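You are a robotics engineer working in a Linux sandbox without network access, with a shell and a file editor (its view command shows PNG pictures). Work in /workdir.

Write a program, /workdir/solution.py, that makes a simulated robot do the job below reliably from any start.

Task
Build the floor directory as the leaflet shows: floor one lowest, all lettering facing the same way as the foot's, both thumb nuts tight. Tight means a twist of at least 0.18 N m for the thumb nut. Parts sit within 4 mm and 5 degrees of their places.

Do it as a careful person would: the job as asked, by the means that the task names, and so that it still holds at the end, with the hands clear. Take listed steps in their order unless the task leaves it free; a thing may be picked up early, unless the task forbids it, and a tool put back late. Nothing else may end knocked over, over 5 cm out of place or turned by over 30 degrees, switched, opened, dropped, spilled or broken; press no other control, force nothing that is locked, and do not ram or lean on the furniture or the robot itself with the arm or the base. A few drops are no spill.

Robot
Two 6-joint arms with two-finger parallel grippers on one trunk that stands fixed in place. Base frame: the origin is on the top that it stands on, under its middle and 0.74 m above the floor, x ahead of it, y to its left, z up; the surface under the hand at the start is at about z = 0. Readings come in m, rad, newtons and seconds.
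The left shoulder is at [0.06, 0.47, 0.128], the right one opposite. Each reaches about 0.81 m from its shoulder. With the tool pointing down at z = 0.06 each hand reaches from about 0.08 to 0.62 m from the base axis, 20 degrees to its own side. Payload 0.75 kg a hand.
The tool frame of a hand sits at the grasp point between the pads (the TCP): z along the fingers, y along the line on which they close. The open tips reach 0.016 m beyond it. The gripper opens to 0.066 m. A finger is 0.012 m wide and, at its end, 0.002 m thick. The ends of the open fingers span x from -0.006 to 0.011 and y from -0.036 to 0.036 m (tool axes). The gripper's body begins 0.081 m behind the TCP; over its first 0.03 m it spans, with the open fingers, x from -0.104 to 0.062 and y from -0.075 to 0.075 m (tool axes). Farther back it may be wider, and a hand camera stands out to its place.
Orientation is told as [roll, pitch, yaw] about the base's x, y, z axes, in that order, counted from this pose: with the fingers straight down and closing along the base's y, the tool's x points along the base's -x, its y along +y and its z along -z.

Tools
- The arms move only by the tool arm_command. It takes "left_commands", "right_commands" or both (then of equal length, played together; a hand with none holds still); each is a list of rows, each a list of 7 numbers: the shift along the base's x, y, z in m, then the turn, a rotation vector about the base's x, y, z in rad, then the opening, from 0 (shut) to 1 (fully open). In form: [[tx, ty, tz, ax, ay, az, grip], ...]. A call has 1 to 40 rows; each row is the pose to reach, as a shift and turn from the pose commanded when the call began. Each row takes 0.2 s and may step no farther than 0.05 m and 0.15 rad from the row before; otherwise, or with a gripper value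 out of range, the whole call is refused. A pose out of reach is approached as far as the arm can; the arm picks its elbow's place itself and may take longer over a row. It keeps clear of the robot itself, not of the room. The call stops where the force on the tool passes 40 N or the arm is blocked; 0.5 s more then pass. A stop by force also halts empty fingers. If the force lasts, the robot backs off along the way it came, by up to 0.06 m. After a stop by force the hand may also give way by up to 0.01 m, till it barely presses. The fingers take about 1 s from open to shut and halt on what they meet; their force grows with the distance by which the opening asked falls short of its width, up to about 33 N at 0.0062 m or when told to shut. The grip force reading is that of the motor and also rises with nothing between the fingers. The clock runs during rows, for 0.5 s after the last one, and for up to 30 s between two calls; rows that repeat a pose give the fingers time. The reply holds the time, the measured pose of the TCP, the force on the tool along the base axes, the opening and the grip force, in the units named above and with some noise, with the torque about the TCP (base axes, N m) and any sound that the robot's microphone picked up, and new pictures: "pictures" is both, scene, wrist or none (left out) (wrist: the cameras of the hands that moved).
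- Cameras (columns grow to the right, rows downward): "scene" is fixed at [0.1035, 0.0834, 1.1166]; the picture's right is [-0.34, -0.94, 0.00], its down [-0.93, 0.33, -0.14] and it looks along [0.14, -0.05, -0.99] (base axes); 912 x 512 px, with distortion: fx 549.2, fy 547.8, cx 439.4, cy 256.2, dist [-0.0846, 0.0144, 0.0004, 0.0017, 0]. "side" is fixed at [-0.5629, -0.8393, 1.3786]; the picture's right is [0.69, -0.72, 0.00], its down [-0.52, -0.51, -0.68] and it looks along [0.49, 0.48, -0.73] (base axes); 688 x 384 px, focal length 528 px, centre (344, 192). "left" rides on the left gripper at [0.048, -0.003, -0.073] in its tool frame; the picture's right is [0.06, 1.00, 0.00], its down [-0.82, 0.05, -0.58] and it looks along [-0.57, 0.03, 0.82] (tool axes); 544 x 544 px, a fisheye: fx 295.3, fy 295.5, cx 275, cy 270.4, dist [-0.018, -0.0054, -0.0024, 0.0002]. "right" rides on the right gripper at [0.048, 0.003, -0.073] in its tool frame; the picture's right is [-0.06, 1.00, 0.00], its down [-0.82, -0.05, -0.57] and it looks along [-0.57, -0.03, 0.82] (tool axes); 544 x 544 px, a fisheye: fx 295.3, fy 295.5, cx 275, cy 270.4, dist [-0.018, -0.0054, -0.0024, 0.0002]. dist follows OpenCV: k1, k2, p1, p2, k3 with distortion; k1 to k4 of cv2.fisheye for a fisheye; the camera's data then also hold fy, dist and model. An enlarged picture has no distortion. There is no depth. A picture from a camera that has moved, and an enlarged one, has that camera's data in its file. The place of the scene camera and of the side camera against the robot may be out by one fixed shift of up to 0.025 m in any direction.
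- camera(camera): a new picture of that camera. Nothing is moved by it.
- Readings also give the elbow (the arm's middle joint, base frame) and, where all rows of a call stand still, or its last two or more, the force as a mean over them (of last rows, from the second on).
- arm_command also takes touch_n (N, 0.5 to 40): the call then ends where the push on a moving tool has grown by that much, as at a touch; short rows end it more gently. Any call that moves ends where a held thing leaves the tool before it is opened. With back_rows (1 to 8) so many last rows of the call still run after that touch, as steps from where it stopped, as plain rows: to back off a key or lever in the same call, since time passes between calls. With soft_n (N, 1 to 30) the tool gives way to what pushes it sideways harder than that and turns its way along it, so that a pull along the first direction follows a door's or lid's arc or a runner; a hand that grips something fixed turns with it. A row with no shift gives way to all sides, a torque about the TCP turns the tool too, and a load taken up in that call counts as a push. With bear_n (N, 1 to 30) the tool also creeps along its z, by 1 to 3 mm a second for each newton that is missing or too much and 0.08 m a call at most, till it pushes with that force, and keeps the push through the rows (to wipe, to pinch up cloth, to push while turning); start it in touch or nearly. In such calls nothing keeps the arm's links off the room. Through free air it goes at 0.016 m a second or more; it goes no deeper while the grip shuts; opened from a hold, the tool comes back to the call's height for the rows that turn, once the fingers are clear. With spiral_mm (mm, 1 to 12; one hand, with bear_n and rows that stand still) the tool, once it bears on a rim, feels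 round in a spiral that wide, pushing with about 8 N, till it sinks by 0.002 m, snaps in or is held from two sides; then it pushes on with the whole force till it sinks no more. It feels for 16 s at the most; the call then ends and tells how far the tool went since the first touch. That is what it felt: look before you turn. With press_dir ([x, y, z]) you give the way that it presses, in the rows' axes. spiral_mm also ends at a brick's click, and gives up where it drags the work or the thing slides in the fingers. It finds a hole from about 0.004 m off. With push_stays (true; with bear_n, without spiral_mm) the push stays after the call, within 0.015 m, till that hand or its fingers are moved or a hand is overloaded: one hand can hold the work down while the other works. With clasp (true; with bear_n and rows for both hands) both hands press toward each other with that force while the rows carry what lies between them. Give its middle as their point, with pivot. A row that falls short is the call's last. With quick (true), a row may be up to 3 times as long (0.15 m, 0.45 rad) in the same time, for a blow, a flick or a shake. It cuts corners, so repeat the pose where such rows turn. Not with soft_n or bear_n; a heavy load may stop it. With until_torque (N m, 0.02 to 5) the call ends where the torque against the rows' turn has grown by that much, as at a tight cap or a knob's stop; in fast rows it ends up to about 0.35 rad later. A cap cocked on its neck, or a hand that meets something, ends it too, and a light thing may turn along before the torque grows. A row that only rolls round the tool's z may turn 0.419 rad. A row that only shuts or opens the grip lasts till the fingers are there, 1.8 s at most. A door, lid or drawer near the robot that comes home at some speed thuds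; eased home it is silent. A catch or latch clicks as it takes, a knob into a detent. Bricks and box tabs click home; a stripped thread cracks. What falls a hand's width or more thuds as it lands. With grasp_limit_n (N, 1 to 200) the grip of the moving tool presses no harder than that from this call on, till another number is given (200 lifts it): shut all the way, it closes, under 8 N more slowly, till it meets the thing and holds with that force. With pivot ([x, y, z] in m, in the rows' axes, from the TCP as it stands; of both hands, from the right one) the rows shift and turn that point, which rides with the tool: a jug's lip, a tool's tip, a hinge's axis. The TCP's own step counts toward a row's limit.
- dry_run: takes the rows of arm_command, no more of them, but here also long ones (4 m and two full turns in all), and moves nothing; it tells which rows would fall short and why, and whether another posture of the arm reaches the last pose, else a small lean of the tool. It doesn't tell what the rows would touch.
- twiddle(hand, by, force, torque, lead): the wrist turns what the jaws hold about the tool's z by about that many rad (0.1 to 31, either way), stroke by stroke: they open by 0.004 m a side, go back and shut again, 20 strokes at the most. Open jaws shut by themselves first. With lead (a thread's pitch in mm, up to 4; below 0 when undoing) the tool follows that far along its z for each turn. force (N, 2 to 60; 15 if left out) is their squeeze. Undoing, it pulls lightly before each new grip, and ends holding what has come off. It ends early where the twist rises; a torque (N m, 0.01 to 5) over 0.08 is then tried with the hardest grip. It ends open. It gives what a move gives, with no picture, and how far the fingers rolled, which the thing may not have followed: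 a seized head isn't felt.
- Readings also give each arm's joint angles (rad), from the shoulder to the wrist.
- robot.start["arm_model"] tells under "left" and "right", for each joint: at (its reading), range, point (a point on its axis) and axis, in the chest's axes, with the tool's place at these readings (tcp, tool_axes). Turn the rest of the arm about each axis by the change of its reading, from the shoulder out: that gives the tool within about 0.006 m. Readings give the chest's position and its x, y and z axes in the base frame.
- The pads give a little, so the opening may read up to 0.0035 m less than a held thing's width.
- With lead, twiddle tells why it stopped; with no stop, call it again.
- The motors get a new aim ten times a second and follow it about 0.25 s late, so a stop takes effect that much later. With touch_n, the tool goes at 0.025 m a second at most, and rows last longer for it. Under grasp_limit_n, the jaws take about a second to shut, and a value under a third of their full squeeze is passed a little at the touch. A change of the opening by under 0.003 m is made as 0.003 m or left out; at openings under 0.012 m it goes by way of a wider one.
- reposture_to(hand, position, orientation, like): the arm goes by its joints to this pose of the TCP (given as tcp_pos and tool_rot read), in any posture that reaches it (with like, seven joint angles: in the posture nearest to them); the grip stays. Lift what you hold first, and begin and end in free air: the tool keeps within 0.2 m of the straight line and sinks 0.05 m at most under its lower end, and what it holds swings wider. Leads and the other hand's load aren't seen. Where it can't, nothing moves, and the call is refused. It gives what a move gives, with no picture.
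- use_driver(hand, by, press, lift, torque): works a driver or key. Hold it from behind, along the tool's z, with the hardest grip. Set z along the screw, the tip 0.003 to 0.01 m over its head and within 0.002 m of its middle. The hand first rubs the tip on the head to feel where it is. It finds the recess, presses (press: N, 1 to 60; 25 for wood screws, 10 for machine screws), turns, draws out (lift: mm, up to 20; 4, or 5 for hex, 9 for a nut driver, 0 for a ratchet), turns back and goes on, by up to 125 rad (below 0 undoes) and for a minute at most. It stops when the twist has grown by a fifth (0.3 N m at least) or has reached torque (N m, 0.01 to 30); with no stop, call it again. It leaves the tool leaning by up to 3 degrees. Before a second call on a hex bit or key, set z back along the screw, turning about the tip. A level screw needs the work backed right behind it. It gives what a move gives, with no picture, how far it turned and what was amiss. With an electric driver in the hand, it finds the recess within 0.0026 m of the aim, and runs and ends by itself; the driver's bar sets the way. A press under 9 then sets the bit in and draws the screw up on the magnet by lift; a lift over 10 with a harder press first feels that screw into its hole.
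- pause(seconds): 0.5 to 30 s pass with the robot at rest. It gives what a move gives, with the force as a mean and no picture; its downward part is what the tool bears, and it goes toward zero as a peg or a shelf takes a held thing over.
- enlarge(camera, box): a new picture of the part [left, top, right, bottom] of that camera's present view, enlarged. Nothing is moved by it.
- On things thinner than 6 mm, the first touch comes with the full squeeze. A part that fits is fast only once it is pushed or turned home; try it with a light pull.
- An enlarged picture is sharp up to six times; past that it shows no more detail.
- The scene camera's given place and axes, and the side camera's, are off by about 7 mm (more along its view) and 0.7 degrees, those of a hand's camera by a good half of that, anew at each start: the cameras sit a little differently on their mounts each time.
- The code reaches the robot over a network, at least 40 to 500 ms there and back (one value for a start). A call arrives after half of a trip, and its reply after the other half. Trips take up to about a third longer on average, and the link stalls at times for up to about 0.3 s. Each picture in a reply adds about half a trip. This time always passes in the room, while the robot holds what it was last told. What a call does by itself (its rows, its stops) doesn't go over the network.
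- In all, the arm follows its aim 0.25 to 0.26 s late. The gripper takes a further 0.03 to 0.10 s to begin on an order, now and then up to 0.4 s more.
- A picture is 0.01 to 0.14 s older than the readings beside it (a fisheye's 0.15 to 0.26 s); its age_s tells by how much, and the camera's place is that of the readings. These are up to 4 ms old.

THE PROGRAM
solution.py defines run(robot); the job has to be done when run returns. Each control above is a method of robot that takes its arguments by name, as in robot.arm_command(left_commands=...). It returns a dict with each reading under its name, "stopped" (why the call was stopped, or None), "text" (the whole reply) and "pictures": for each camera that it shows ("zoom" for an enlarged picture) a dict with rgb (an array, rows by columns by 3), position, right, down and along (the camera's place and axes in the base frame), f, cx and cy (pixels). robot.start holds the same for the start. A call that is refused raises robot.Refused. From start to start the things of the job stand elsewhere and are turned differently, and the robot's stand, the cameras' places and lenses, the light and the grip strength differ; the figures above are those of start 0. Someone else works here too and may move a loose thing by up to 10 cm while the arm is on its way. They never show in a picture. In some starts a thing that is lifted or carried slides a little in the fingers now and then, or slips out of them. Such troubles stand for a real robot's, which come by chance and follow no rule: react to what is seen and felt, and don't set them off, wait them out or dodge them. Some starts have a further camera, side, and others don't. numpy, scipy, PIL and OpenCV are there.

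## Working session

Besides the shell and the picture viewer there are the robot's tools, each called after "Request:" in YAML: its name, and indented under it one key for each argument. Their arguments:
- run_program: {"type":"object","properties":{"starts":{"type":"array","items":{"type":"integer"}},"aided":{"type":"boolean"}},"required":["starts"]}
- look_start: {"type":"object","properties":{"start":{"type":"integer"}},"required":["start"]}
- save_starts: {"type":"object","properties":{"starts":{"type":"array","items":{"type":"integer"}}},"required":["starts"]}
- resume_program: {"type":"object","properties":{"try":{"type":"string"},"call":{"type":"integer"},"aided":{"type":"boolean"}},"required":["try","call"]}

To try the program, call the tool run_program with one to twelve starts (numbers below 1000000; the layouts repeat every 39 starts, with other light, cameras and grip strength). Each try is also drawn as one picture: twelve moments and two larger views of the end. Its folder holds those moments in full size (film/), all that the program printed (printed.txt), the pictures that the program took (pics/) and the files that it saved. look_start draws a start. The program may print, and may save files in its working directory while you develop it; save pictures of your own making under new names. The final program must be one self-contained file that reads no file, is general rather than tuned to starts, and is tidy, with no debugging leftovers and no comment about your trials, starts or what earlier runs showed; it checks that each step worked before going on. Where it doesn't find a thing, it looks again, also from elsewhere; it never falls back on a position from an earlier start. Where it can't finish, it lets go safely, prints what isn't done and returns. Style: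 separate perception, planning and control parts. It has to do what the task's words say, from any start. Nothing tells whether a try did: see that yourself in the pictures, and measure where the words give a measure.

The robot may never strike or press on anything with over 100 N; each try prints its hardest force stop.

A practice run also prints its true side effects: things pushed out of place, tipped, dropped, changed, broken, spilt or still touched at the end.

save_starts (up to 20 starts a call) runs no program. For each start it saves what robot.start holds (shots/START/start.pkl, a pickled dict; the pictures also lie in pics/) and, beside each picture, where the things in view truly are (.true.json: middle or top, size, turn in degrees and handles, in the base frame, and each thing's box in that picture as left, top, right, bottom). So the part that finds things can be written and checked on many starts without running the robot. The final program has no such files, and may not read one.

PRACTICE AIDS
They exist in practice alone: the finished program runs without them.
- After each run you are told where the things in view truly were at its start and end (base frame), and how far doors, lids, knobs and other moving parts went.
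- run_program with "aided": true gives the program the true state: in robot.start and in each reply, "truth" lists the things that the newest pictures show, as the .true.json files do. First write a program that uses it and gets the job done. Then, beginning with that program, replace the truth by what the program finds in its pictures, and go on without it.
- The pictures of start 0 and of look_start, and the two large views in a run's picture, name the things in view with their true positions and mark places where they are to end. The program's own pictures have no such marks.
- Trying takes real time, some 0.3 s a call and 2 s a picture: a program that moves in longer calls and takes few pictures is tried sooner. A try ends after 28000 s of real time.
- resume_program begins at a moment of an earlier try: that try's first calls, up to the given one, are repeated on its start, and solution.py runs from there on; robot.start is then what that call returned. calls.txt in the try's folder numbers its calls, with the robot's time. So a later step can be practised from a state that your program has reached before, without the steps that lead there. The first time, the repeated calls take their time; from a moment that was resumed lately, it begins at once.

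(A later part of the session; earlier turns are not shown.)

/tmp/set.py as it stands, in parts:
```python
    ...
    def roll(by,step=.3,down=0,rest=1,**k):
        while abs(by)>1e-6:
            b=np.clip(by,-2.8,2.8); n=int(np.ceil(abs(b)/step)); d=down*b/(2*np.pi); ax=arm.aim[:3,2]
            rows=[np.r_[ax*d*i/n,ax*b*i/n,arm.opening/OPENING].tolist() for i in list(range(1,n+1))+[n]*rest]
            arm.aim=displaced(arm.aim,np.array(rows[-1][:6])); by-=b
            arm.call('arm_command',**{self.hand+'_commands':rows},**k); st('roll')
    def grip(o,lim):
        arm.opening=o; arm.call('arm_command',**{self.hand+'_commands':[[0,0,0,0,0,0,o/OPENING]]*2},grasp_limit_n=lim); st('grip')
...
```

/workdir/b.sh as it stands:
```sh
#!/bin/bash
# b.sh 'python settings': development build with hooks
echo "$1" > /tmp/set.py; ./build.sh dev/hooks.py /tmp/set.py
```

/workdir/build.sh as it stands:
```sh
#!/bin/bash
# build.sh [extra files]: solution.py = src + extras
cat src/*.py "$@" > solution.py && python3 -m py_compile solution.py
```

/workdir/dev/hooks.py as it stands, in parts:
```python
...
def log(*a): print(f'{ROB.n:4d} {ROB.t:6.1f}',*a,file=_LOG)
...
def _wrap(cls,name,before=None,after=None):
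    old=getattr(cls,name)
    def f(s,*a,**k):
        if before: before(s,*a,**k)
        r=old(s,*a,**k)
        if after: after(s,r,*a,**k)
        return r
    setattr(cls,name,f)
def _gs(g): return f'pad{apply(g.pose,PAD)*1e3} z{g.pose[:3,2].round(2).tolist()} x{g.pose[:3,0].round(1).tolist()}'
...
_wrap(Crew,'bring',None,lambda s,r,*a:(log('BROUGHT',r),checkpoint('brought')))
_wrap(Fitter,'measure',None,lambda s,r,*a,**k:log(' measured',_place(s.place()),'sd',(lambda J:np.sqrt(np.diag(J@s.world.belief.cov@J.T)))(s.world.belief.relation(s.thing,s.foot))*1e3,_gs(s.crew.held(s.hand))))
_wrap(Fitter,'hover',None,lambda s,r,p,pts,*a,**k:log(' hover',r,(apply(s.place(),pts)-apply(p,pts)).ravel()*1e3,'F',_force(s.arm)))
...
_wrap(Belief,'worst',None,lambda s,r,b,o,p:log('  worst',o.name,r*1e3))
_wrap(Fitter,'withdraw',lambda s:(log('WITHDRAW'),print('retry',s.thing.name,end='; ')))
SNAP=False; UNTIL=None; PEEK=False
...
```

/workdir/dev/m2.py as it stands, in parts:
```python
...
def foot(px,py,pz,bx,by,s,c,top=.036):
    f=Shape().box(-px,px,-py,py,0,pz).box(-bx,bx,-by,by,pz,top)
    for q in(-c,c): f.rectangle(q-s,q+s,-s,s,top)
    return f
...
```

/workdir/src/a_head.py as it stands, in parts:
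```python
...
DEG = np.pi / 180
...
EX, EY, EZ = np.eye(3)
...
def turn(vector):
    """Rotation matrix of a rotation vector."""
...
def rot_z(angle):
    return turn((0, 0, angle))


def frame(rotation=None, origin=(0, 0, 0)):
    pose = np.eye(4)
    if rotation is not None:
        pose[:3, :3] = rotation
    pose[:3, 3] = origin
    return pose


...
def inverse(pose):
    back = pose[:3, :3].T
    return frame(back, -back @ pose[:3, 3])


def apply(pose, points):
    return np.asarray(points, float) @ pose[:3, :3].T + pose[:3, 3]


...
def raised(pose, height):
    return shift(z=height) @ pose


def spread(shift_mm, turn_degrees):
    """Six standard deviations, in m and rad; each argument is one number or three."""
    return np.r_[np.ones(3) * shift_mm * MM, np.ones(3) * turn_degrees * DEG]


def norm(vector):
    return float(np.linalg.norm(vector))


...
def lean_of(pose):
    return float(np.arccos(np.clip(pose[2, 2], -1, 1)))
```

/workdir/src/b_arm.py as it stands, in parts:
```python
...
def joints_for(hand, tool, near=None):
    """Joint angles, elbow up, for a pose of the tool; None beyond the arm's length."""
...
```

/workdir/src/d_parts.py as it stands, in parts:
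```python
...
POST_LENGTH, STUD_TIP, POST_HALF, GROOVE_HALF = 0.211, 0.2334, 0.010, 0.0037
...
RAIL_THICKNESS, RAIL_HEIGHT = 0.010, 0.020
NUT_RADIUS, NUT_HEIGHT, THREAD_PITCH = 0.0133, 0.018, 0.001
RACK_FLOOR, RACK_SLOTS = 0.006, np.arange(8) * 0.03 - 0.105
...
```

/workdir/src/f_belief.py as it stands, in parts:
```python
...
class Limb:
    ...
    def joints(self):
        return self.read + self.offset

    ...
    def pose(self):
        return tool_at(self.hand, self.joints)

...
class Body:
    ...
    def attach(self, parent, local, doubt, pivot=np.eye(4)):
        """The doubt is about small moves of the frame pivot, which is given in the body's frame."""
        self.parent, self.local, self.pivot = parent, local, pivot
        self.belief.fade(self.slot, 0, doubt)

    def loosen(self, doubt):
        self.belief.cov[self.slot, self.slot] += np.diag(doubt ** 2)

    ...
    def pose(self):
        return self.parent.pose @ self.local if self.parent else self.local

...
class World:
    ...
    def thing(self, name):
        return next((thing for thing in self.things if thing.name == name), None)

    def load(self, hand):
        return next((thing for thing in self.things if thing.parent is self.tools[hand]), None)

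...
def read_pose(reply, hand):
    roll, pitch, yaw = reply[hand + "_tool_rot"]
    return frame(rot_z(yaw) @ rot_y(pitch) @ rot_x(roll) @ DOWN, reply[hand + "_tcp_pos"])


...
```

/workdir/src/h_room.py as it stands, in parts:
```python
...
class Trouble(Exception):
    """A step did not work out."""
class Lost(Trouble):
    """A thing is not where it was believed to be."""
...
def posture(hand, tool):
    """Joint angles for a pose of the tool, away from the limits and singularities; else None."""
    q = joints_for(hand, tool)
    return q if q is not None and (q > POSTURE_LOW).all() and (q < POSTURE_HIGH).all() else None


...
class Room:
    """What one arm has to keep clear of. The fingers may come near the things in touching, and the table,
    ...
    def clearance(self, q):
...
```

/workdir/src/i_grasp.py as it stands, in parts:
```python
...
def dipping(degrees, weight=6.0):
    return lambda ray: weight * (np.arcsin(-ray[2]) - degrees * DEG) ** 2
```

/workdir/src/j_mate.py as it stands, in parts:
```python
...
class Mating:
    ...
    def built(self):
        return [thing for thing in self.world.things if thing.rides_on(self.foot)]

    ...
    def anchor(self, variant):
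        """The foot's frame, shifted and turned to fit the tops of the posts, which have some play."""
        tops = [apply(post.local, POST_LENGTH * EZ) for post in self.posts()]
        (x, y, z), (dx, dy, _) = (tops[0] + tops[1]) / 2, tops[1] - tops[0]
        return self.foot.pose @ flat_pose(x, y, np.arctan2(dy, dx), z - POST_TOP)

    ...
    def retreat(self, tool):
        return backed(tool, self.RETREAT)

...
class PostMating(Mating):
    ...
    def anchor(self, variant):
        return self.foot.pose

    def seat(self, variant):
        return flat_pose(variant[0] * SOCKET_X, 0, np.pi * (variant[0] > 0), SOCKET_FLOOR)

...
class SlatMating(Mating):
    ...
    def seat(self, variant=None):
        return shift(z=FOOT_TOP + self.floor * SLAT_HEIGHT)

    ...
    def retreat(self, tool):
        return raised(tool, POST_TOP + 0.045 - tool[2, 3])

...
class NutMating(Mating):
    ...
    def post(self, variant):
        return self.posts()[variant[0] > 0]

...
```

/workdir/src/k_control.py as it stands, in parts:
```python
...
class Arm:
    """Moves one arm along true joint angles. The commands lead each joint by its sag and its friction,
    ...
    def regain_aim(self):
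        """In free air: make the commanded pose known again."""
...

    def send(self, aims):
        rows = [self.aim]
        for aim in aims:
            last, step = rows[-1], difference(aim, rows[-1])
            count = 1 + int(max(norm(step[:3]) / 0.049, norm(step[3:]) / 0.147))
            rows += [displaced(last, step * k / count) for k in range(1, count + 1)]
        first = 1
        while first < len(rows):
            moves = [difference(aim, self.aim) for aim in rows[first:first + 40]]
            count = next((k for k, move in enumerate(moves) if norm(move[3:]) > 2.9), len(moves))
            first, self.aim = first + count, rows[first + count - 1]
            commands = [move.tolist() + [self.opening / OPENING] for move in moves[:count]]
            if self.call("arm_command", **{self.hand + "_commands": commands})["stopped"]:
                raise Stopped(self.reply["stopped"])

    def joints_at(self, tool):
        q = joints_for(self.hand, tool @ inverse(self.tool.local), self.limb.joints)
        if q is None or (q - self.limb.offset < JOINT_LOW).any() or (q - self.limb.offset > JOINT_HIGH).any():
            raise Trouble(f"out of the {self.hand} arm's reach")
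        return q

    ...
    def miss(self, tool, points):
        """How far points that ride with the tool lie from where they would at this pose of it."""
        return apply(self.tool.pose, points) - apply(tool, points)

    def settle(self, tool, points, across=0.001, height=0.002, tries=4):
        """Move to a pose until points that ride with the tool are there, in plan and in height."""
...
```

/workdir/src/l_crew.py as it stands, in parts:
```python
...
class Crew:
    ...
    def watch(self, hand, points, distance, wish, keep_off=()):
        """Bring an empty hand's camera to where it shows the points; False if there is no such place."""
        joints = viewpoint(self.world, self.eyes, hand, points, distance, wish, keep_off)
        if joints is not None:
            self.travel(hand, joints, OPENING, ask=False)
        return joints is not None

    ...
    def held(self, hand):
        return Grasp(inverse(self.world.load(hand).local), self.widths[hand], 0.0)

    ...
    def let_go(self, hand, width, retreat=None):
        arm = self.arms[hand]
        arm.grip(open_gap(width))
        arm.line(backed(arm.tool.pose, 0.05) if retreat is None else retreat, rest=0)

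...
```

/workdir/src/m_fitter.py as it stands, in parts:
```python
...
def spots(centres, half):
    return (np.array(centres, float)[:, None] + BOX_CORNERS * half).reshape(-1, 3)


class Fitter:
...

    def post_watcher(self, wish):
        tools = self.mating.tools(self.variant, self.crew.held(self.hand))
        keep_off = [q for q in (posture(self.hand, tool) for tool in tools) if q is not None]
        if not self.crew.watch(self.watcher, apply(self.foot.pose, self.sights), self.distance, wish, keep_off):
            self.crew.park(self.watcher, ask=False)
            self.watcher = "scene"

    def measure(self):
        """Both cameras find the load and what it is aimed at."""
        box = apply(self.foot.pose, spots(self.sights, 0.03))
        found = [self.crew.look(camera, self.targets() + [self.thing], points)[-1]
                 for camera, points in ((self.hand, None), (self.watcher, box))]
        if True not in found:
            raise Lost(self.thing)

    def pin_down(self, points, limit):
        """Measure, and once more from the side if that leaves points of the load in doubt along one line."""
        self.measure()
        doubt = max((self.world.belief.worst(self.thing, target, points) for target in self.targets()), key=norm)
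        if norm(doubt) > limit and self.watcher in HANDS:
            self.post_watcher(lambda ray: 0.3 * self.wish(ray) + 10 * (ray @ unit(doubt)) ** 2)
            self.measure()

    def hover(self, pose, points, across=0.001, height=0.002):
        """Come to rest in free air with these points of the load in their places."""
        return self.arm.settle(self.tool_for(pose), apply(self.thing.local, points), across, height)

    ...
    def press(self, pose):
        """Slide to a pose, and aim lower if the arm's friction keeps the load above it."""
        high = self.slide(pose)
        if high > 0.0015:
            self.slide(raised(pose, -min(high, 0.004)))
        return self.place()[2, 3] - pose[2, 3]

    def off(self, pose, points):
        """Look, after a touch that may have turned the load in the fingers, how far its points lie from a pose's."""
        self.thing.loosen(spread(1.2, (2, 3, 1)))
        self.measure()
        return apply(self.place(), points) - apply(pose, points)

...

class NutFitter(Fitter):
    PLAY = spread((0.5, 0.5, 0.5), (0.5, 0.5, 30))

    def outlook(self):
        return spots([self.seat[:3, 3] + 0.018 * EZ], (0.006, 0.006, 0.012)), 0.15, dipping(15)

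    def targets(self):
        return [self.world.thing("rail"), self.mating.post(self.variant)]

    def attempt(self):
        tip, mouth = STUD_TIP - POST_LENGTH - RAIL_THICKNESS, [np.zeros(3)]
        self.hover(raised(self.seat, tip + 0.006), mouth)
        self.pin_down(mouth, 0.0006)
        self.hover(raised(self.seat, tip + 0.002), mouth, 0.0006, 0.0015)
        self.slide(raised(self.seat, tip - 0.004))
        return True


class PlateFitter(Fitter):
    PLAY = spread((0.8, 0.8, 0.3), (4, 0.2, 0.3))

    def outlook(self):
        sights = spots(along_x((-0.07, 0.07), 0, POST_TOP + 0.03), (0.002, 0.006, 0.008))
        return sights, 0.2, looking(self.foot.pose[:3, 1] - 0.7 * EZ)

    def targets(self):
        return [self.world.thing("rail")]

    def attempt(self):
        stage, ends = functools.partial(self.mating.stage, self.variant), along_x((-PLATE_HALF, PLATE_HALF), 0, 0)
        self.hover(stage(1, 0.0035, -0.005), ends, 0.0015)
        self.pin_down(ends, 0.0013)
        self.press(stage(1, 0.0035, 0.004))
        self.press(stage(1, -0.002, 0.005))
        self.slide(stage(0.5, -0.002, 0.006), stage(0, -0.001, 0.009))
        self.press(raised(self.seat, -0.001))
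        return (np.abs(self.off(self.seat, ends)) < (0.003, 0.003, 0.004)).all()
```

```bash
cd /workdir && cat > dev/ed.py <<'E'
def sub(f,a,b,n=1):
    f=f if '/' in f else __import__('glob').glob(f'/workdir/src/{f}_*.py')[0]
    s=open(f).read(); assert s.count(a)>=1,(f,a); open(f,'w').write(s.replace(a,b) if n==0 else s.replace(a,b,n))
def cut(f,a,b,new):
    """replace from the start of a up to (not including) b"""
    f=f if '/' in f else __import__('glob').glob(f'/workdir/src/{f}_*.py')[0]
    s=open(f).read(); i=s.index(a); j=len(s) if b is None else s.index(b,i+1); open(f,'w').write(s[:i]+new+s[j:])
E
PYTHONPATH=dev python3 - <<'E'
from ed import *
sub('k','''    def send(self, aims):
''','''    def send(self, aims, largest_turn=0.147, **options):
''')
sub('k',"norm(step[3:]) / 0.147))","norm(step[3:]) / largest_turn))")
sub('k','''**{self.hand + "_commands": commands})["stopped"]''','''**{self.hand + "_commands": commands}, **options)["stopped"]''')
sub('k','''    def joints_at(self, tool):''','''    def roll(self, angle, step, **options):
        """Turn the last joint alone, by this much a row."""
        count, self.side[5] = int(np.ceil(abs(angle) / step)), np.sign(angle)
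        self.send([self.aim @ frame(rot_z(angle * k / count)) for k in range(1, count + 1)], 0.41, **options)

    def twist(self):
        """The torque that opposes a forward roll."""
        return -float(self.tool.pose[:3, 2] @ self.reply[self.hand + "_wrist_torque"])

    def joints_at(self, tool):''')
sub('d',"NUT_RADIUS, NUT_HEIGHT, THREAD_PITCH = 0.0133, 0.018, 0.001","NUT_RADIUS, NUT_HEIGHT, THREAD_LENGTH, THREAD_PITCH = 0.0133, 0.018, 0.006, 0.001")
sub('m','''    def post_watcher(self, wish):
        tools = self.mating.tools(self.variant, self.crew.held(self.hand))
        keep_off = [q for q in (posture(self.hand, tool) for tool in tools) if q is not None]
        if not self.crew.watch(self.watcher, apply(self.foot.pose, self.sights), self.distance, wish, keep_off):
''','''    def postures(self):
        tools = self.mating.tools(self.variant, self.crew.held(self.hand))
        return [q for q in (posture(self.hand, tool) for tool in tools) if q is not None]

    def post_watcher(self, wish):
        if not self.crew.watch(self.watcher, apply(self.foot.pose, self.sights), self.distance, wish, self.postures()):
''')
cut('m','class NutFitter','class PlateFitter','''class NutFitter(Fitter):
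    """Slips a nut over its stud, and screws it down with strokes of the wrist until the twist has risen."""

    GRIP, TIGHT, ROLLS = np.array([0.0008, 0, 0.012]), 0.3, np.linspace(-2.5, 2.5, 21)

    def outlook(self):
        return spots([self.seat[:3, 3] + 0.018 * EZ], (0.006, 0.006, 0.012)), 0.17, dipping(15)

    def targets(self):
        return [self.world.thing("rail"), self.mating.post(self.variant)]

    def postures(self):
        return [np.r_[self.arm.limb.joints[:5], roll] for roll in self.ROLLS[::2]]

    def attempt(self):
        tip, mouth = STUD_TIP - POST_LENGTH - RAIL_THICKNESS, [np.zeros(3)]
        self.hover(raised(self.seat, tip + 0.006), mouth)
        self.pin_down(mouth, 0.0007)
        self.hover(raised(self.seat, tip + 0.002), mouth, 0.0006, 0.0015)
        self.press(raised(self.seat, THREAD_LENGTH))
        return (np.abs(self.off(raised(self.seat, THREAD_LENGTH), mouth)) < (0.004, 0.004, 0.003)).all()

    def release(self):
        self.thing.attach(self.foot, inverse(self.foot.pose) @ self.mating.anchor(self.variant) @ raised(self.seat, THREAD_LENGTH),
                          spread((1, 1, 0.3), 0.3))
        self.screw_down()
        self.crew.let_go(self.hand, 2 * NUT_RADIUS, self.mating.retreat(self.arm.tool.pose))

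    def screw_down(self):
        first, last = self.stroke_ends()
        for _ in range(int(60 / (last - first)) + 3):
            self.take_hold(first)
            start, left = self.arm.limb.joints[5], self.height() / THREAD_PITCH * 2 * np.pi
            brisk = np.clip(left - 7, 0, last - start)
            try:
                for angle, step in ((brisk, 0.3), (last - start - brisk, 0.07)):
                    self.arm.roll(angle, step, until_torque=0.12)
            except Stopped:
                if self.tighten():
                    return
            self.thing.local = raised(self.thing.local, -THREAD_PITCH * (self.arm.limb.joints[5] - start) / (2 * np.pi))
        raise Trouble(f"the {self.thing.name} does not get tight")

    def height(self):
        return self.thing.local[2, 3] - self.world.thing("rail").local[2, 3] - RAIL_THICKNESS

    def stroke_ends(self):
        """The range round the present roll of the wrist in which the hand touches nothing."""
        room, q = Room(self.world, self.hand, 0.036, self.mating.built()), self.arm.limb.joints
        blocked = [roll for roll in self.ROLLS if room.clearance(np.r_[q[:5], roll]) < 0.002]
        return (max([roll + 0.25 for roll in blocked if roll < q[5]], default=self.ROLLS[0]),
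                min([roll - 0.25 for roll in blocked if roll > q[5]], default=self.ROLLS[-1]))

    def take_hold(self, roll):
        """Open, roll the wrist back, centre the fingers on the nut and shut them."""
        self.arm.grip(0.036)
        self.arm.roll(roll - self.arm.limb.joints[5], 0.4)
        self.thing.loosen(spread((1, 1, 0.1), 0.2))
        self.measure()
        rotation = self.arm.tool.pose[:3, :3]
        tool = frame(rotation, apply(self.thing.pose, 0.0105 * EZ) - rotation @ self.GRIP)
        if (np.abs(self.arm.miss(tool, [self.GRIP])) > (0.0006, 0.0006, 0.0012)).any():
            self.arm.settle(tool, [self.GRIP], 0.0008, 0.0012)
        self.arm.grip(0)
        if self.arm.limb.gap < 0.02:
            raise Lost(self.thing)

    def tighten(self):
        """Small turns until the twist is there; False if it does not come."""
        for _ in range(12):
            self.arm.roll(0.03, 0.03)
            if self.arm.twist() > self.TIGHT:
                return True
        return False


''')
s=open('dev/hooks.py').read()
s=s.replace("_wrap(Fitter,'withdraw'","""def _rolled(a,r,ang,step,**k): log(f' roll {ang:.2f} q6 {a.limb.read[5]:.3f} lag {joints_for(a.hand,a.aim,a.limb.read)[5]-a.limb.read[5]:.3f} twist {a.twist():.2f} gap {a.limb.gap*1e3:.1f}',[(x['centre'],x['yaw']) for x in ROB.truth or [] if x['name']=='thumb nut' and x['centre'][2]>.1])
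_wrap(Arm,'roll',None,_rolled)
_wrap(NutFitter,'take_hold',None,lambda s,r,*a:log(' hold',apply(inverse(s.arm.tool.pose)@s.thing.pose,.0105*EZ)*1e3,f'height {s.height()*1e3:.1f} tilt {180-lean_of(s.arm.tool.pose)/DEG:.1f}'))
_wrap(Fitter,'withdraw'""")
open('dev/hooks.py','w').write(s)
E
cat > exp/n3.py <<'E'
NutFitter.TIGHT=0.55
_r=Arm.roll
def _r2(s,a,st,**k):
    _r(s,a,st,**k)
    if st==.03: JOB.crew.eyes.robot.camera(camera=s.hand)
Arm.roll=_r2
E
./b.sh "$(cat exp/n3.py)"
```

```text
(no output)
```

Request:
resume_program:
  try: "runs/014_start2"
  call: 418
  aided: true

```text
start 2: the program ran to its end; ended at 765 s after 29 calls; force stops 0; side effects: none; picture: runs/017_start2/film.png
truly, at the start (base frame, m): grooved post middle [0.243, -0.298, 0.123], turned 142.0 degrees; grooved post middle [0.2, -0.353, 0.123], turned -128.0 degrees; top rail middle [0.43, -0.309, 0.01], turned 82.0 degrees; floor slat middle [0.28, 0.247, 0.019], turned -88.0 degrees; floor slat middle [0.19, 0.244, 0.019], turned -88.0 degrees; floor slat middle [0.34, 0.249, 0.019], turned -88.0 degrees; floor slat middle [0.22, 0.245, 0.019], turned -88.0 degrees; floor slat middle [0.16, 0.243, 0.019], turned -88.0 degrees; floor slat middle [0.31, 0.248, 0.019], turned -88.0 degrees; floor slat middle [0.25, 0.246, 0.019], turned -88.0 degrees; welcome plate middle [0.37, 0.25, 0.029], turned -88.0 degrees; thumb nut middle [0.174, -0.094, 0.009], turned 55.0 degrees; thumb nut middle [0.16, -0.034, 0.009], turned -13.0 degrees; sign foot middle [0.33, -0.07, 0.018], turned -90.0 degrees; slat holder middle [0.265, 0.246, 0.007], turned -88.0 degrees; post holder middle [0.221, -0.326, 0.015], turned -128.0 degrees
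truly, at the end (base frame, m): grooved post middle [0.33, -0.178, 0.125], turned 90.0 degrees; grooved post middle [0.33, 0.038, 0.125], turned -90.0 degrees; top rail middle [0.331, -0.071, 0.23], turned -90.0 degrees; floor slat middle [0.33, -0.069, 0.049], turned -90.0 degrees; floor slat middle [0.33, -0.07, 0.075], turned -90.0 degrees; floor slat middle [0.33, -0.07, 0.101], turned -90.0 degrees; floor slat middle [0.33, -0.071, 0.127], turned -90.0 degrees; floor slat middle [0.33, -0.071, 0.153], turned -90.0 degrees; floor slat middle [0.33, -0.07, 0.179], turned -90.0 degrees; floor slat middle [0.33, -0.069, 0.205], turned -90.0 degrees; welcome plate middle [0.367, 0.251, 0.029], turned -88.0 degrees; thumb nut middle [0.174, -0.094, 0.009], turned 55.0 degrees; thumb nut middle [0.33, -0.178, 0.244], turned 45.0 degrees; sign foot middle [0.33, -0.07, 0.018], turned -90.0 degrees; post holder middle [0.221, -0.326, 0.015], turned -128.0 degrees; leaflet middle [0.641, -0.14, 0.133], turned -95.0 degrees
FAILED AttributeError("'NoneType' object has no attribute 'local'")
```

```bash
cd /workdir; cut -c1-170 runs/017_start2*/log.txt | sed 's/  */ /g' | grep -v "CHECK\| fit \|roll -\|measured\|worst" | sed -n '/slide/,$p'
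```

```text
 441 760.9 slide [ 0. -0.1 -0.3] [-0.1 -0. -0.3] F [8.5 9.9 4.8]
 447 764.0 Traceback (most recent call last):
 File "solution.py", line 2421, in run
 try: JOB.work()
 ~~~~~~~~^^
 File "solution.py", line 2316, in work
 step()
 ~~~~^^
 File "solution.py", line 2303, in nut
 self.studs.remove(self.fit(NutFitter, NutMating(self.world, self.world.thing(name), self.studs))[0])
 ~~~~~~~~^^^^^^^^^^^^^^^^^^^^^^^^^^^^^^^^^^^^^^^^^^^^^^^^^^^^^^^^^^^^^^^^^^^^^^
 File "solution.py", line 2289, in fit
 fitter.work()
 ~~~~~~~~~~~^^
 File "solution.py", line 2002, in work
 return self.release()
 ~~~~~~~~~~~~^^
 File "solution.py", line 2166, in release
 self.screw_down()
 ~~~~~~~~~~~~~~~^^
 File "solution.py", line 2172, in screw_down
 self.take_hold(first)
 ~~~~~~~~~~~~~~^^^^^^^
 File "solution.py", line 2373, in f
 r=old(s,*a,**k)
 File "solution.py", line 2199, in take_hold
 self.measure()
 ~~~~~~~~~~~~^^
 File "solution.py", line 2374, in f
 if after: after(s,r,*a,**k)
 ~~~~~^^^^^^^^^^^^
 File "solution.py", line 2383, in <lambda>
 
 File "solution.py", line 1900, in held
 return Grasp(inverse(self.world.load(hand).local), self.widths[hand], 0.0)
 ^^^^^^^^^^^^^^^^^^^^^^^^^^^
AttributeError: 'NoneType' object has no attribute 'local'

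 447 764.0 END real 61
```

```bash
cd /workdir && PYTHONPATH=dev python3 - <<'E'
from ed import *
sub('dev/hooks.py',"*1e3,_gs(s.crew.held(s.hand))))","*1e3,s.world.load(s.hand) and _gs(s.crew.held(s.hand))))")
E
./b.sh "$(cat exp/n3.py)"
```

```text
(no output)
```

Request:
resume_program:
  try: "runs/014_start2"
  call: 418
  aided: true

```text
start 2: the program ran to its end; ended at 1067 s after 355 calls; force stops 0; side effects: sign nut2 is still touched; picture: runs/018_start2/film.png
truly, at the start (base frame, m): grooved post middle [0.243, -0.298, 0.123], turned 142.0 degrees; grooved post middle [0.2, -0.353, 0.123], turned -128.0 degrees; top rail middle [0.43, -0.309, 0.01], turned 82.0 degrees; floor slat middle [0.28, 0.247, 0.019], turned -88.0 degrees; floor slat middle [0.19, 0.244, 0.019], turned -88.0 degrees; floor slat middle [0.34, 0.249, 0.019], turned -88.0 degrees; floor slat middle [0.22, 0.245, 0.019], turned -88.0 degrees; floor slat middle [0.16, 0.243, 0.019], turned -88.0 degrees; floor slat middle [0.31, 0.248, 0.019], turned -88.0 degrees; floor slat middle [0.25, 0.246, 0.019], turned -88.0 degrees; welcome plate middle [0.37, 0.25, 0.029], turned -88.0 degrees; thumb nut middle [0.174, -0.094, 0.009], turned 55.0 degrees; thumb nut middle [0.16, -0.034, 0.009], turned -13.0 degrees; sign foot middle [0.33, -0.07, 0.018], turned -90.0 degrees; slat holder middle [0.265, 0.246, 0.007], turned -88.0 degrees; post holder middle [0.221, -0.326, 0.015], turned -128.0 degrees
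truly, at the end (base frame, m): grooved post middle [0.329, -0.178, 0.125], turned 89.0 degrees; grooved post middle [0.33, 0.038, 0.125], turned -90.0 degrees; top rail middle [0.33, -0.07, 0.23], turned -91.0 degrees; floor slat middle [0.33, -0.069, 0.049], turned -90.0 degrees; floor slat middle [0.33, -0.07, 0.075], turned -90.0 degrees; floor slat middle [0.33, -0.07, 0.101], turned -90.0 degrees; floor slat middle [0.329, -0.07, 0.127], turned -90.0 degrees; floor slat middle [0.329, -0.07, 0.153], turned -90.0 degrees; floor slat middle [0.329, -0.069, 0.179], turned -90.0 degrees; floor slat middle [0.329, -0.069, 0.205], turned -90.0 degrees; welcome plate middle [0.367, 0.251, 0.029], turned -88.0 degrees; thumb nut middle [0.174, -0.094, 0.009], turned 55.0 degrees; thumb nut middle [0.328, -0.178, 0.239], turned 9.0 degrees; sign foot middle [0.33, -0.07, 0.018], turned -90.0 degrees; post holder middle [0.221, -0.326, 0.015], turned -128.0 degrees; leaflet middle [0.641, -0.14, 0.133], turned -95.0 degrees
FAILED Trouble('the first nut does not get tight')
```

```bash
cd /workdir; cut -c1-150 runs/018_start2*/log.txt | sed 's/  */ /g' | grep -v "CHECK\| fit \|roll -\|measured\|worst\|travel\|\^\^" | sed -n '/slide/,$p'
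```

```text
 440 760.7 slide [ 0.1 0.2 -0.1] [-0. -0.2 0.1] F [10.5 10.6 8.1]
 448 767.3 hold [ 0.4 -0.3 12.4] height 5.7 tilt 0.2
 450 771.9 roll 4.99 q6 2.529 lag 0.007 twist 0.04 gap 25.7 [([0.328, -0.178, 0.244], 120.0)]
 450 771.9 roll 0.00 q6 2.529 lag 0.007 twist 0.04 gap 25.7 [([0.328, -0.178, 0.244], 120.0)]
 460 784.8 hold [ 0.2 0.6 11.2] height 4.8 tilt 0.3
 462 789.4 roll 4.99 q6 2.517 lag 0.013 twist 0.01 gap 24.2 [([0.33, -0.176, 0.243], -164.0)]
 462 789.4 roll 0.00 q6 2.517 lag 0.013 twist 0.01 gap 24.2 [([0.33, -0.176, 0.243], -164.0)]
 470 799.5 hold [ 0.9 -0.7 12. ] height 3.9 tilt 0.2
 472 804.6 roll 4.99 q6 2.521 lag 0.011 twist 0.11 gap 25.7 [([0.328, -0.177, 0.243], -89.0)]
 472 804.6 roll 0.00 q6 2.521 lag 0.011 twist 0.11 gap 25.7 [([0.328, -0.177, 0.243], -89.0)]
 480 814.3 hold [ 0.7 0.1 10.5] height 3.1 tilt 0.2
 482 818.9 roll 4.99 q6 2.516 lag 0.013 twist 0.03 gap 25.7 [([0.329, -0.178, 0.241], -15.0)]
 482 818.9 roll 0.00 q6 2.516 lag 0.013 twist 0.03 gap 25.7 [([0.329, -0.178, 0.241], -15.0)]
 490 828.5 hold [ 1.4 -0. 11.7] height 2.3 tilt 0.8
 492 834.8 roll 4.99 q6 2.516 lag 0.016 twist 0.07 gap 24.2 [([0.33, -0.176, 0.243], 61.0)]
 492 834.8 roll 0.00 q6 2.516 lag 0.016 twist 0.07 gap 24.2 [([0.33, -0.176, 0.243], 61.0)]
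 502 847.5 hold [ 1.6 0.1 11. ] height 1.5 tilt 0.6
 503 849.9 roll 2.32 q6 -0.135 lag 0.009 twist 0.03 gap 25.7 [([0.328, -0.178, 0.24], -72.0)]
 504 858.1 roll 2.66 q6 2.525 lag 0.010 twist 0.03 gap 25.7 [([0.328, -0.176, 0.24], 136.0)]
 511 866.5 hold [ 0.7 -0.4 11.2] height 0.7 tilt 0.5
 511 866.5 roll 0.00 q6 -2.466 lag 0.003 twist 0.00 gap 25.7 [([0.33, -0.178, 0.24], 136.0)]
 513 885.4 roll 4.99 q6 2.522 lag 0.009 twist 0.01 gap 25.7 [([0.329, -0.177, 0.239], -150.0)]
 519 892.6 hold [ 0.3 -0.8 11.2] height -0.1 tilt 0.7
 519 892.6 roll 0.00 q6 -2.461 lag -0.004 twist 0.02 gap 24.2 [([0.33, -0.179, 0.239], -150.0)]
 522 906.0 roll 0.03 q6 0.780 lag 0.017 twist 0.15 gap 24.2 [([0.328, -0.178, 0.239], 25.0)]
 524 907.0 roll 0.03 q6 0.798 lag 0.029 twist 0.31 gap 24.2 [([0.328, -0.178, 0.239], 24.0)]
 526 908.0 roll 0.03 q6 0.829 lag 0.028 twist 0.34 gap 24.2 [([0.328, -0.178, 0.239], 23.0)]
 528 909.1 roll 0.03 q6 0.857 lag 0.029 twist 0.36 gap 24.2 [([0.328, -0.178, 0.239], 21.0)]
 530 910.3 roll 0.03 q6 0.885 lag 0.032 twist 0.37 gap 24.2 [([0.328, -0.178, 0.239], 20.0)]
 532 911.3 roll 0.03 q6 0.917 lag 0.029 twist 0.39 gap 24.2 [([0.329, -0.178, 0.239], 18.0)]
 534 912.3 roll 0.03 q6 0.944 lag 0.032 twist 0.37 gap 24.2 [([0.329, -0.178, 0.239], 17.0)]
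 536 913.4 roll 0.03 q6 0.973 lag 0.034 twist 0.43 gap 24.2 [([0.329, -0.178, 0.239], 16.0)]
 538 914.5 roll 0.03 q6 1.000 lag 0.037 twist 0.44 gap 24.2 [([0.329, -0.178, 0.239], 15.0)]
 540 915.5 roll 0.03 q6 1.034 lag 0.033 twist 0.46 gap 24.2 [([0.329, -0.178, 0.239], 13.0)]
 542 916.5 roll 0.03 q6 1.058 lag 0.039 twist 0.47 gap 24.2 [([0.329, -0.178, 0.239], 12.0)]
 544 917.6 roll 0.03 q6 1.091 lag 0.036 twist 0.50 gap 24.2 [([0.329, -0.178, 0.239], 11.0)]
 555 929.5 hold [ 2.3 -1.2 17.7] height -0.7 tilt 2.3
 555 929.5 roll 0.00 q6 -2.462 lag 0.007 twist 0.02 gap 25.7 [([0.33, -0.179, 0.238], 12.0)]
 557 931.4 roll 0.03 q6 -2.405 lag 0.018 twist 0.03 gap 25.7 [([0.33, -0.179, 0.238], 12.0)]
 559 932.4 roll 0.03 q6 -2.379 lag 0.022 twist 0.15 gap 25.7 [([0.33, -0.179, 0.238], 11.0)]
 561 933.5 roll 0.03 q6 -2.355 lag 0.028 twist 0.22 gap 25.7 [([0.33, -0.179, 0.238], 11.0)]
 563 934.5 roll 0.03 q6 -2.322 lag 0.025 twist 0.20 gap 25.7 [([0.33, -0.178, 0.238], 11.0)]
 565 935.5 roll 0.03 q6 -2.289 lag 0.022 twist 0.19 gap 25.4 [([0.33, -0.178, 0.238], 11.0)]
 567 936.5 roll 0.03 q6 -2.258 lag 0.021 twist 0.10 gap 25.4 [([0.33, -0.178, 0.238], 11.0)]
 569 937.8 roll 0.03 q6 -2.221 lag 0.014 twist 0.07 gap 25.0 [([0.331, -0.178, 0.238], 11.0)]
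 571 938.9 roll 0.03 q6 -2.196 lag 0.019 twist 0.10 gap 25.0 [([0.33, -0.178, 0.238], 11.0)]
 573 939.9 roll 0.03 q6 -2.157 lag 0.010 twist 0.02 gap 24.6 [([0.33, -0.178, 0.238], 11.0)]
 575 940.9 roll 0.03 q6 -2.131 lag 0.014 twist 0.09 gap 24.6 [([0.33, -0.178, 0.238], 11.0)]
 577 941.9 roll 0.03 q6 -2.109 lag 0.022 twist 0.20 gap 24.2 [([0.33, -0.179, 0.238], 11.0)]
 579 943.0 roll 0.03 q6 -2.084 lag 0.027 twist 0.23 gap 24.2 [([0.33, -0.179, 0.238], 10.0)]
 589 952.9 hold [ 2.5 -0.6 17. ] height -0.7 tilt 1.4
 589 952.9 roll 0.00 q6 -2.468 lag 0.014 twist 0.05 gap 25.7 [([0.33, -0.179, 0.238], 11.0)]
 591 954.9 roll 0.03 q6 -2.402 lag 0.018 twist 0.04 gap 25.7 [([0.33, -0.178, 0.238], 12.0)]
 593 955.9 roll 0.03 q6 -2.381 lag 0.027 twist 0.12 gap 25.7 [([0.33, -0.178, 0.238], 11.0)]
 595 957.0 roll 0.03 q6 -2.353 lag 0.030 twist 0.21 gap 25.7 [([0.33, -0.178, 0.238], 10.0)]
 597 958.0 roll 0.03 q6 -2.324 lag 0.031 twist 0.18 gap 25.7 [([0.33, -0.178, 0.238], 10.0)]
 599 959.0 roll 0.03 q6 -2.294 lag 0.031 twist 0.15 gap 25.4 [([0.33, -0.178, 0.238], 10.0)]
 601 960.0 roll 0.03 q6 -2.265 lag 0.031 twist 0.12 gap 25.4 [([0.33, -0.178, 0.238], 10.0)]
 603 961.1 roll 0.03 q6 -2.226 lag 0.023 twist 0.13 gap 25.0 [([0.33, -0.178, 0.238], 10.0)]
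 605 962.1 roll 0.03 q6 -2.196 lag 0.023 twist 0.13 gap 25.0 [([0.33, -0.178, 0.238], 10.0)]
 607 963.1 roll 0.03 q6 -2.167 lag 0.023 twist 0.05 gap 24.6 [([0.33, -0.178, 0.238], 10.0)]
 609 964.2 roll 0.03 q6 -2.139 lag 0.025 twist 0.07 gap 24.6 [([0.33, -0.178, 0.238], 11.0)]
 611 965.2 roll 0.03 q6 -2.108 lag 0.024 twist 0.18 gap 24.2 [([0.33, -0.178, 0.238], 10.0)]
 613 966.4 roll 0.03 q6 -2.078 lag 0.024 twist 0.13 gap 24.2 [([0.33, -0.178, 0.238], 10.0)]
 623 976.2 hold [ 1. -1.1 9.8] height -0.7 tilt 1.7
 623 976.2 roll 0.00 q6 -2.468 lag 0.013 twist 0.06 gap 26.1 [([0.33, -0.179, 0.238], 11.0)]
 625 978.2 roll 0.03 q6 -2.416 lag 0.020 twist 0.04 gap 25.7 [([0.33, -0.178, 0.238], 12.0)]
 627 979.2 roll 0.03 q6 -2.393 lag 0.027 twist 0.18 gap 25.7 [([0.33, -0.178, 0.238], 10.0)]
 629 980.2 roll 0.03 q6 -2.372 lag 0.036 twist 0.23 gap 25.7 [([0.329, -0.178, 0.238], 10.0)]
 631 981.4 roll 0.03 q6 -2.335 lag 0.029 twist 0.20 gap 25.7 [([0.33, -0.178, 0.238], 10.0)]
 633 982.4 roll 0.03 q6 -2.303 lag 0.027 twist 0.19 gap 25.7 [([0.33, -0.178, 0.238], 10.0)]
 635 983.4 roll 0.03 q6 -2.277 lag 0.031 twist 0.13 gap 25.4 [([0.33, -0.178, 0.238], 10.0)]
 637 984.5 roll 0.03 q6 -2.240 lag 0.024 twist 0.14 gap 25.4 [([0.33, -0.178, 0.238], 10.0)]
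 639 985.5 roll 0.03 q6 -2.216 lag 0.030 twist 0.07 gap 25.4 [([0.33, -0.178, 0.238], 10.0)]
 641 986.5 roll 0.03 q6 -2.173 lag 0.018 twist 0.07 gap 25.0 [([0.33, -0.179, 0.238], 10.0)]
 643 987.6 roll 0.03 q6 -2.143 lag 0.018 twist 0.02 gap 24.6 [([0.33, -0.178, 0.238], 11.0)]
 645 988.6 roll 0.03 q6 -2.120 lag 0.025 twist 0.13 gap 24.6 [([0.33, -0.178, 0.238], 10.0)]
 647 989.8 roll 0.03 q6 -2.094 lag 0.028 twist 0.15 gap 24.2 [([0.33, -0.178, 0.238], 10.0)]
 654 995.2 hold [ 0.4 0.2 13. ] height -0.7 tilt 1.8
 654 995.2 roll 0.00 q6 -2.473 lag 0.016 twist 0.02 gap 26.1 [([0.33, -0.178, 0.239], 11.0)]
 656 997.1 roll 0.03 q6 -2.420 lag 0.028 twist -0.02 gap 25.7 [([0.329, -0.178, 0.239], 12.0)]
 658 998.1 roll 0.03 q6 -2.390 lag 0.028 twist 0.07 gap 25.7 [([0.329, -0.178, 0.239], 11.0)]
 660 999.2 roll 0.03 q6 -2.369 lag 0.037 twist 0.23 gap 25.7 [([0.329, -0.178, 0.239], 10.0)]
 662 1000.2 roll 0.03 q6 -2.338 lag 0.036 twist 0.11 gap 25.7 [([0.329, -0.178, 0.239], 10.0)]
 664 1001.2 roll 0.03 q6 -2.303 lag 0.031 twist 0.02 gap 25.4 [([0.329, -0.178, 0.239], 11.0)]
 666 1002.3 roll 0.03 q6 -2.274 lag 0.032 twist 0.05 gap 25.0 [([0.328, -0.178, 0.239], 11.0)]
 668 1003.3 roll 0.03 q6 -2.239 lag 0.028 twist 0.10 gap 24.6 [([0.328, -0.178, 0.239], 10.0)]
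 670 1004.3 roll 0.03 q6 -2.215 lag 0.033 twist 0.08 gap 24.6 [([0.328, -0.178, 0.239], 10.0)]
 672 1005.3 roll 0.03 q6 -2.187 lag 0.036 twist 0.17 gap 24.6 [([0.328, -0.178, 0.239], 10.0)]
 674 1006.4 roll 0.03 q6 -2.160 lag 0.038 twist 0.18 gap 24.2 [([0.328, -0.178, 0.239], 10.0)]
 676 1007.4 roll 0.03 q6 -2.135 lag 0.044 twist 0.22 gap 24.2 [([0.328, -0.178, 0.239], 10.0)]
 678 1008.4 roll 0.03 q6 -2.100 lag 0.038 twist 0.23 gap 24.2 [([0.328, -0.178, 0.239], 10.0)]
 688 1018.0 hold [ 0.8 -0.1 11.2] height -0.8 tilt 2.1
 688 1018.0 roll 0.00 q6 -2.470 lag 0.027 twist 0.00 gap 26.1 [([0.33, -0.178, 0.238], 11.0)]
 690 1019.9 roll 0.03 q6 -2.431 lag 0.019 twist 0.08 gap 26.1 [([0.33, -0.178, 0.238], 11.0)]
 692 1021.0 roll 0.03 q6 -2.414 lag 0.032 twist 0.26 gap 26.1 [([0.329, -0.178, 0.238], 10.0)]
 694 1022.0 roll 0.03 q6 -2.386 lag 0.034 twist 0.23 gap 26.1 [([0.329, -0.178, 0.239], 9.0)]
 696 1023.0 roll 0.03 q6 -2.353 lag 0.031 twist 0.22 gap 25.7 [([0.329, -0.178, 0.239], 9.0)]
 698 1024.0 roll 0.03 q6 -2.323 lag 0.031 twist 0.22 gap 25.7 [([0.329, -0.178, 0.239], 9.0)]
 700 1025.1 roll 0.03 q6 -2.284 lag 0.022 twist 0.10 gap 25.4 [([0.329, -0.178, 0.239], 9.0)]
 702 1026.1 roll 0.03 q6 -2.246 lag 0.013 twist 0.04 gap 25.0 [([0.328, -0.178, 0.239], 10.0)]
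 704 1027.1 roll 0.03 q6 -2.223 lag 0.021 twist 0.03 gap 25.0 [([0.328, -0.178, 0.239], 10.0)]
 706 1028.2 roll 0.03 q6 -2.183 lag 0.011 twist 0.06 gap 24.6 [([0.328, -0.178, 0.239], 10.0)]
 708 1029.3 roll 0.03 q6 -2.162 lag 0.020 twist 0.15 gap 24.6 [([0.327, -0.178, 0.239], 10.0)]
 710 1030.3 roll 0.03 q6 -2.136 lag 0.024 twist 0.13 gap 24.6 [([0.327, -0.178, 0.239], 10.0)]
 712 1031.4 roll 0.03 q6 -2.106 lag 0.024 twist 0.24 gap 24.2 [([0.328, -0.178, 0.239], 10.0)]
 718 1035.3 hold [ 0.2 -0.2 11. ] height -0.8 tilt 2.2
 718 1035.3 roll 0.00 q6 -2.468 lag 0.005 twist -0.03 gap 26.1 [([0.33, -0.178, 0.238], 10.0)]
 720 1037.2 roll 0.03 q6 -2.419 lag 0.028 twist 0.03 gap 26.1 [([0.329, -0.178, 0.238], 12.0)]
 722 1038.3 roll 0.03 q6 -2.389 lag 0.028 twist 0.12 gap 26.1 [([0.329, -0.178, 0.238], 10.0)]
 724 1039.3 roll 0.03 q6 -2.368 lag 0.036 twist 0.22 gap 26.1 [([0.329, -0.178, 0.238], 9.0)]
 726 1040.3 roll 0.03 q6 -2.333 lag 0.032 twist 0.13 gap 25.7 [([0.328, -0.178, 0.239], 9.0)]
 728 1041.4 roll 0.03 q6 -2.300 lag 0.029 twist 0.02 gap 25.4 [([0.328, -0.178, 0.239], 10.0)]
 730 1042.4 roll 0.03 q6 -2.265 lag 0.024 twist 0.07 gap 25.0 [([0.327, -0.178, 0.239], 10.0)]
 732 1043.4 roll 0.03 q6 -2.241 lag 0.030 twist 0.09 gap 25.0 [([0.327, -0.178, 0.239], 10.0)]
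 734 1044.6 roll 0.03 q6 -2.209 lag 0.027 twist 0.09 gap 24.6 [([0.327, -0.178, 0.239], 10.0)]
 736 1045.6 roll 0.03 q6 -2.183 lag 0.031 twist 0.15 gap 24.6 [([0.327, -0.178, 0.239], 10.0)]
 738 1046.6 roll 0.03 q6 -2.159 lag 0.038 twist 0.13 gap 24.2 [([0.326, -0.178, 0.239], 10.0)]
 740 1047.7 roll 0.03 q6 -2.127 lag 0.036 twist 0.22 gap 24.2 [([0.326, -0.178, 0.239], 10.0)]
 742 1048.8 roll 0.03 q6 -2.095 lag 0.034 twist 0.28 gap 24.2 [([0.327, -0.178, 0.239], 9.0)]
 748 1052.8 hold [ 0.7 -0. 11.4] height -0.7 tilt 2.2
 748 1052.8 roll 0.00 q6 -2.472 lag 0.019 twist -0.02 gap 26.1 [([0.33, -0.178, 0.238], 10.0)]
 750 1054.7 roll 0.03 q6 -2.425 lag 0.027 twist 0.05 gap 26.1 [([0.329, -0.178, 0.238], 11.0)]
 752 1055.7 roll 0.03 q6 -2.396 lag 0.028 twist 0.12 gap 26.1 [([0.329, -0.178, 0.238], 10.0)]
 754 1056.7 roll 0.03 q6 -2.380 lag 0.042 twist 0.23 gap 26.1 [([0.329, -0.178, 0.239], 9.0)]
 756 1057.8 roll 0.03 q6 -2.352 lag 0.044 twist 0.24 gap 26.1 [([0.329, -0.178, 0.239], 9.0)]
 758 1058.8 roll 0.03 q6 -2.322 lag 0.044 twist 0.22 gap 25.7 [([0.329, -0.178, 0.239], 9.0)]
 760 1060.0 roll 0.03 q6 -2.275 lag 0.027 twist 0.10 gap 25.4 [([0.329, -0.178, 0.239], 9.0)]
 762 1061.0 roll 0.03 q6 -2.241 lag 0.023 twist 0.03 gap 25.0 [([0.329, -0.178, 0.238], 10.0)]
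 764 1062.0 roll 0.03 q6 -2.216 lag 0.028 twist 0.06 gap 25.0 [([0.328, -0.178, 0.239], 9.0)]
 766 1063.1 roll 0.03 q6 -2.180 lag 0.022 twist 0.11 gap 24.6 [([0.328, -0.178, 0.239], 9.0)]
 768 1064.1 roll 0.03 q6 -2.162 lag 0.034 twist 0.14 gap 24.6 [([0.328, -0.178, 0.239], 9.0)]
 770 1065.2 roll 0.03 q6 -2.133 lag 0.035 twist 0.19 gap 24.6 [([0.328, -0.178, 0.239], 9.0)]
 772 1066.3 roll 0.03 q6 -2.107 lag 0.039 twist 0.18 gap 24.2 [([0.328, -0.178, 0.239], 9.0)]
 773 1066.3 Traceback (most recent call last):
 File "solution.py", line 2421, in run
 try: JOB.work()
 File "solution.py", line 2316, in work
 step()
 File "solution.py", line 2303, in nut
 self.studs.remove(self.fit(NutFitter, NutMating(self.world, self.world.thing(name), self.studs))[0])
 File "solution.py", line 2289, in fit
 fitter.work()
 File "solution.py", line 2002, in work
 return self.release()
 File "solution.py", line 2166, in release
 self.screw_down()
 File "solution.py", line 2182, in screw_down
 raise Trouble(f"the {self.thing.name} does not get tight")
<run_path>.Trouble: the first nut does not get tight

 773 1066.3 END real 778
```

```bash
cd /workdir && PYTHONPATH=dev python3 - <<'E'
from ed import *
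sub('k','''        return -float(self.tool.pose[:3, 2] @ self.reply[self.hand + "_wrist_torque"])''','''        return -float(read_pose(self.reply, self.hand)[:3, 2] @ self.reply[self.hand + "_wrist_torque"])''')
cut('m','    def screw_down(self):','    def height(self):','''    def screw_down(self):
        (first, last), axis, idle = self.stroke_ends(), self.arm.tool.pose[:3, 2], []
        for _ in range(int(60 / (last - first)) + 3):
            self.take_hold(first, axis)
            start, left = self.arm.limb.joints[5], self.height() / THREAD_PITCH * 2 * np.pi
            brisk = np.clip(left - 5, 0, last - start)
            try:
                self.arm.roll(brisk, 0.3, until_torque=0.15)
                self.arm.roll(last - start - brisk, 0.08, until_torque=0.12)
                idle.append(self.arm.twist())
            except Stopped:
                pass
            if self.tighten(min(np.median(idle or [0.1]), 0.15)):
                return
            self.thing.local = raised(self.thing.local, -THREAD_PITCH * (self.arm.limb.joints[5] - start) / (2 * np.pi))
        raise Trouble(f"the {self.thing.name} does not get tight")

''')
cut('m','    def take_hold(self, roll):','class PlateFitter','''    def take_hold(self, roll, axis):
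        """Open, roll the wrist back, centre the fingers on the nut and shut them."""
        self.arm.grip(0.036)
        self.arm.regain_aim()
        self.arm.roll(roll - self.arm.limb.joints[5], 0.4)
        self.thing.loosen(spread((1, 1, 0.1), 0.2))
        self.measure()
        rotation = turn(np.cross(self.arm.tool.pose[:3, 2], axis)) @ self.arm.tool.pose[:3, :3]
        tool = frame(rotation, apply(self.thing.pose, 0.0105 * EZ) - rotation @ self.GRIP)
        if (np.abs(self.arm.miss(tool, [self.GRIP])) > (0.0007, 0.0007, 0.0013)).any():
            self.arm.settle(tool, [self.GRIP], 0.0009, 0.0013, tries=6)
        self.arm.grip(0)
        if self.arm.limb.gap < 0.02:
            raise Lost(self.thing)

    def tighten(self, friction):
        """Near the seat, small turns until the twist is there. It dips while the fingers slip to the next flats."""
        twists = []
        while self.height() < 0.002 and self.arm.limb.joints[5] < self.last_roll and self.arm.limb.gap > 0.02:
            self.arm.roll(0.035, 0.035)
            twists.append(self.arm.twist() - friction)
            if len(twists) > 1 and min(twists[-2:]) > self.TIGHT:
                return True
            if len(twists) > 9 and max(twists[-10:]) < 0.09:
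                break
        return False


''')
sub('m',"        (first, last), axis, idle = self.stroke_ends(), self.arm.tool.pose[:3, 2], []","        (first, last), axis, idle = self.stroke_ends(), self.arm.tool.pose[:3, 2], []")
sub('m',"self.tighten(min(np.median(idle or [0.1]), 0.15)):","self.tighten(min(np.median(idle or [0.1]), 0.15), last - 0.1):")
sub('m',"    def tighten(self, friction):","    def tighten(self, friction, last):")
sub('m',"self.height() < 0.002 and self.arm.limb.joints[5] < self.last_roll and","self.arm.limb.joints[5] < last and")
sub('m','"""Near the seat, small turns until','"""Small turns until')
sub('m',"0.012]), 0.3, np.linspace","0.012]), 0.28, np.linspace")
sub('k','''        count, self.side[5] = int(np.ceil(abs(angle) / step)), np.sign(angle)
''','''        count = int(np.ceil(abs(angle) / step))
        self.side[5] = np.clip(self.side[5] + angle / self.PLAY[5], -1, 1)
''')
sub('dev/hooks.py',"def _rolled(a,r,ang,step,**k): log(","def _rolled(a,r,ang,step,**k): ang>0 and log(")
E
./b.sh ""
```

```text
(no output)
```

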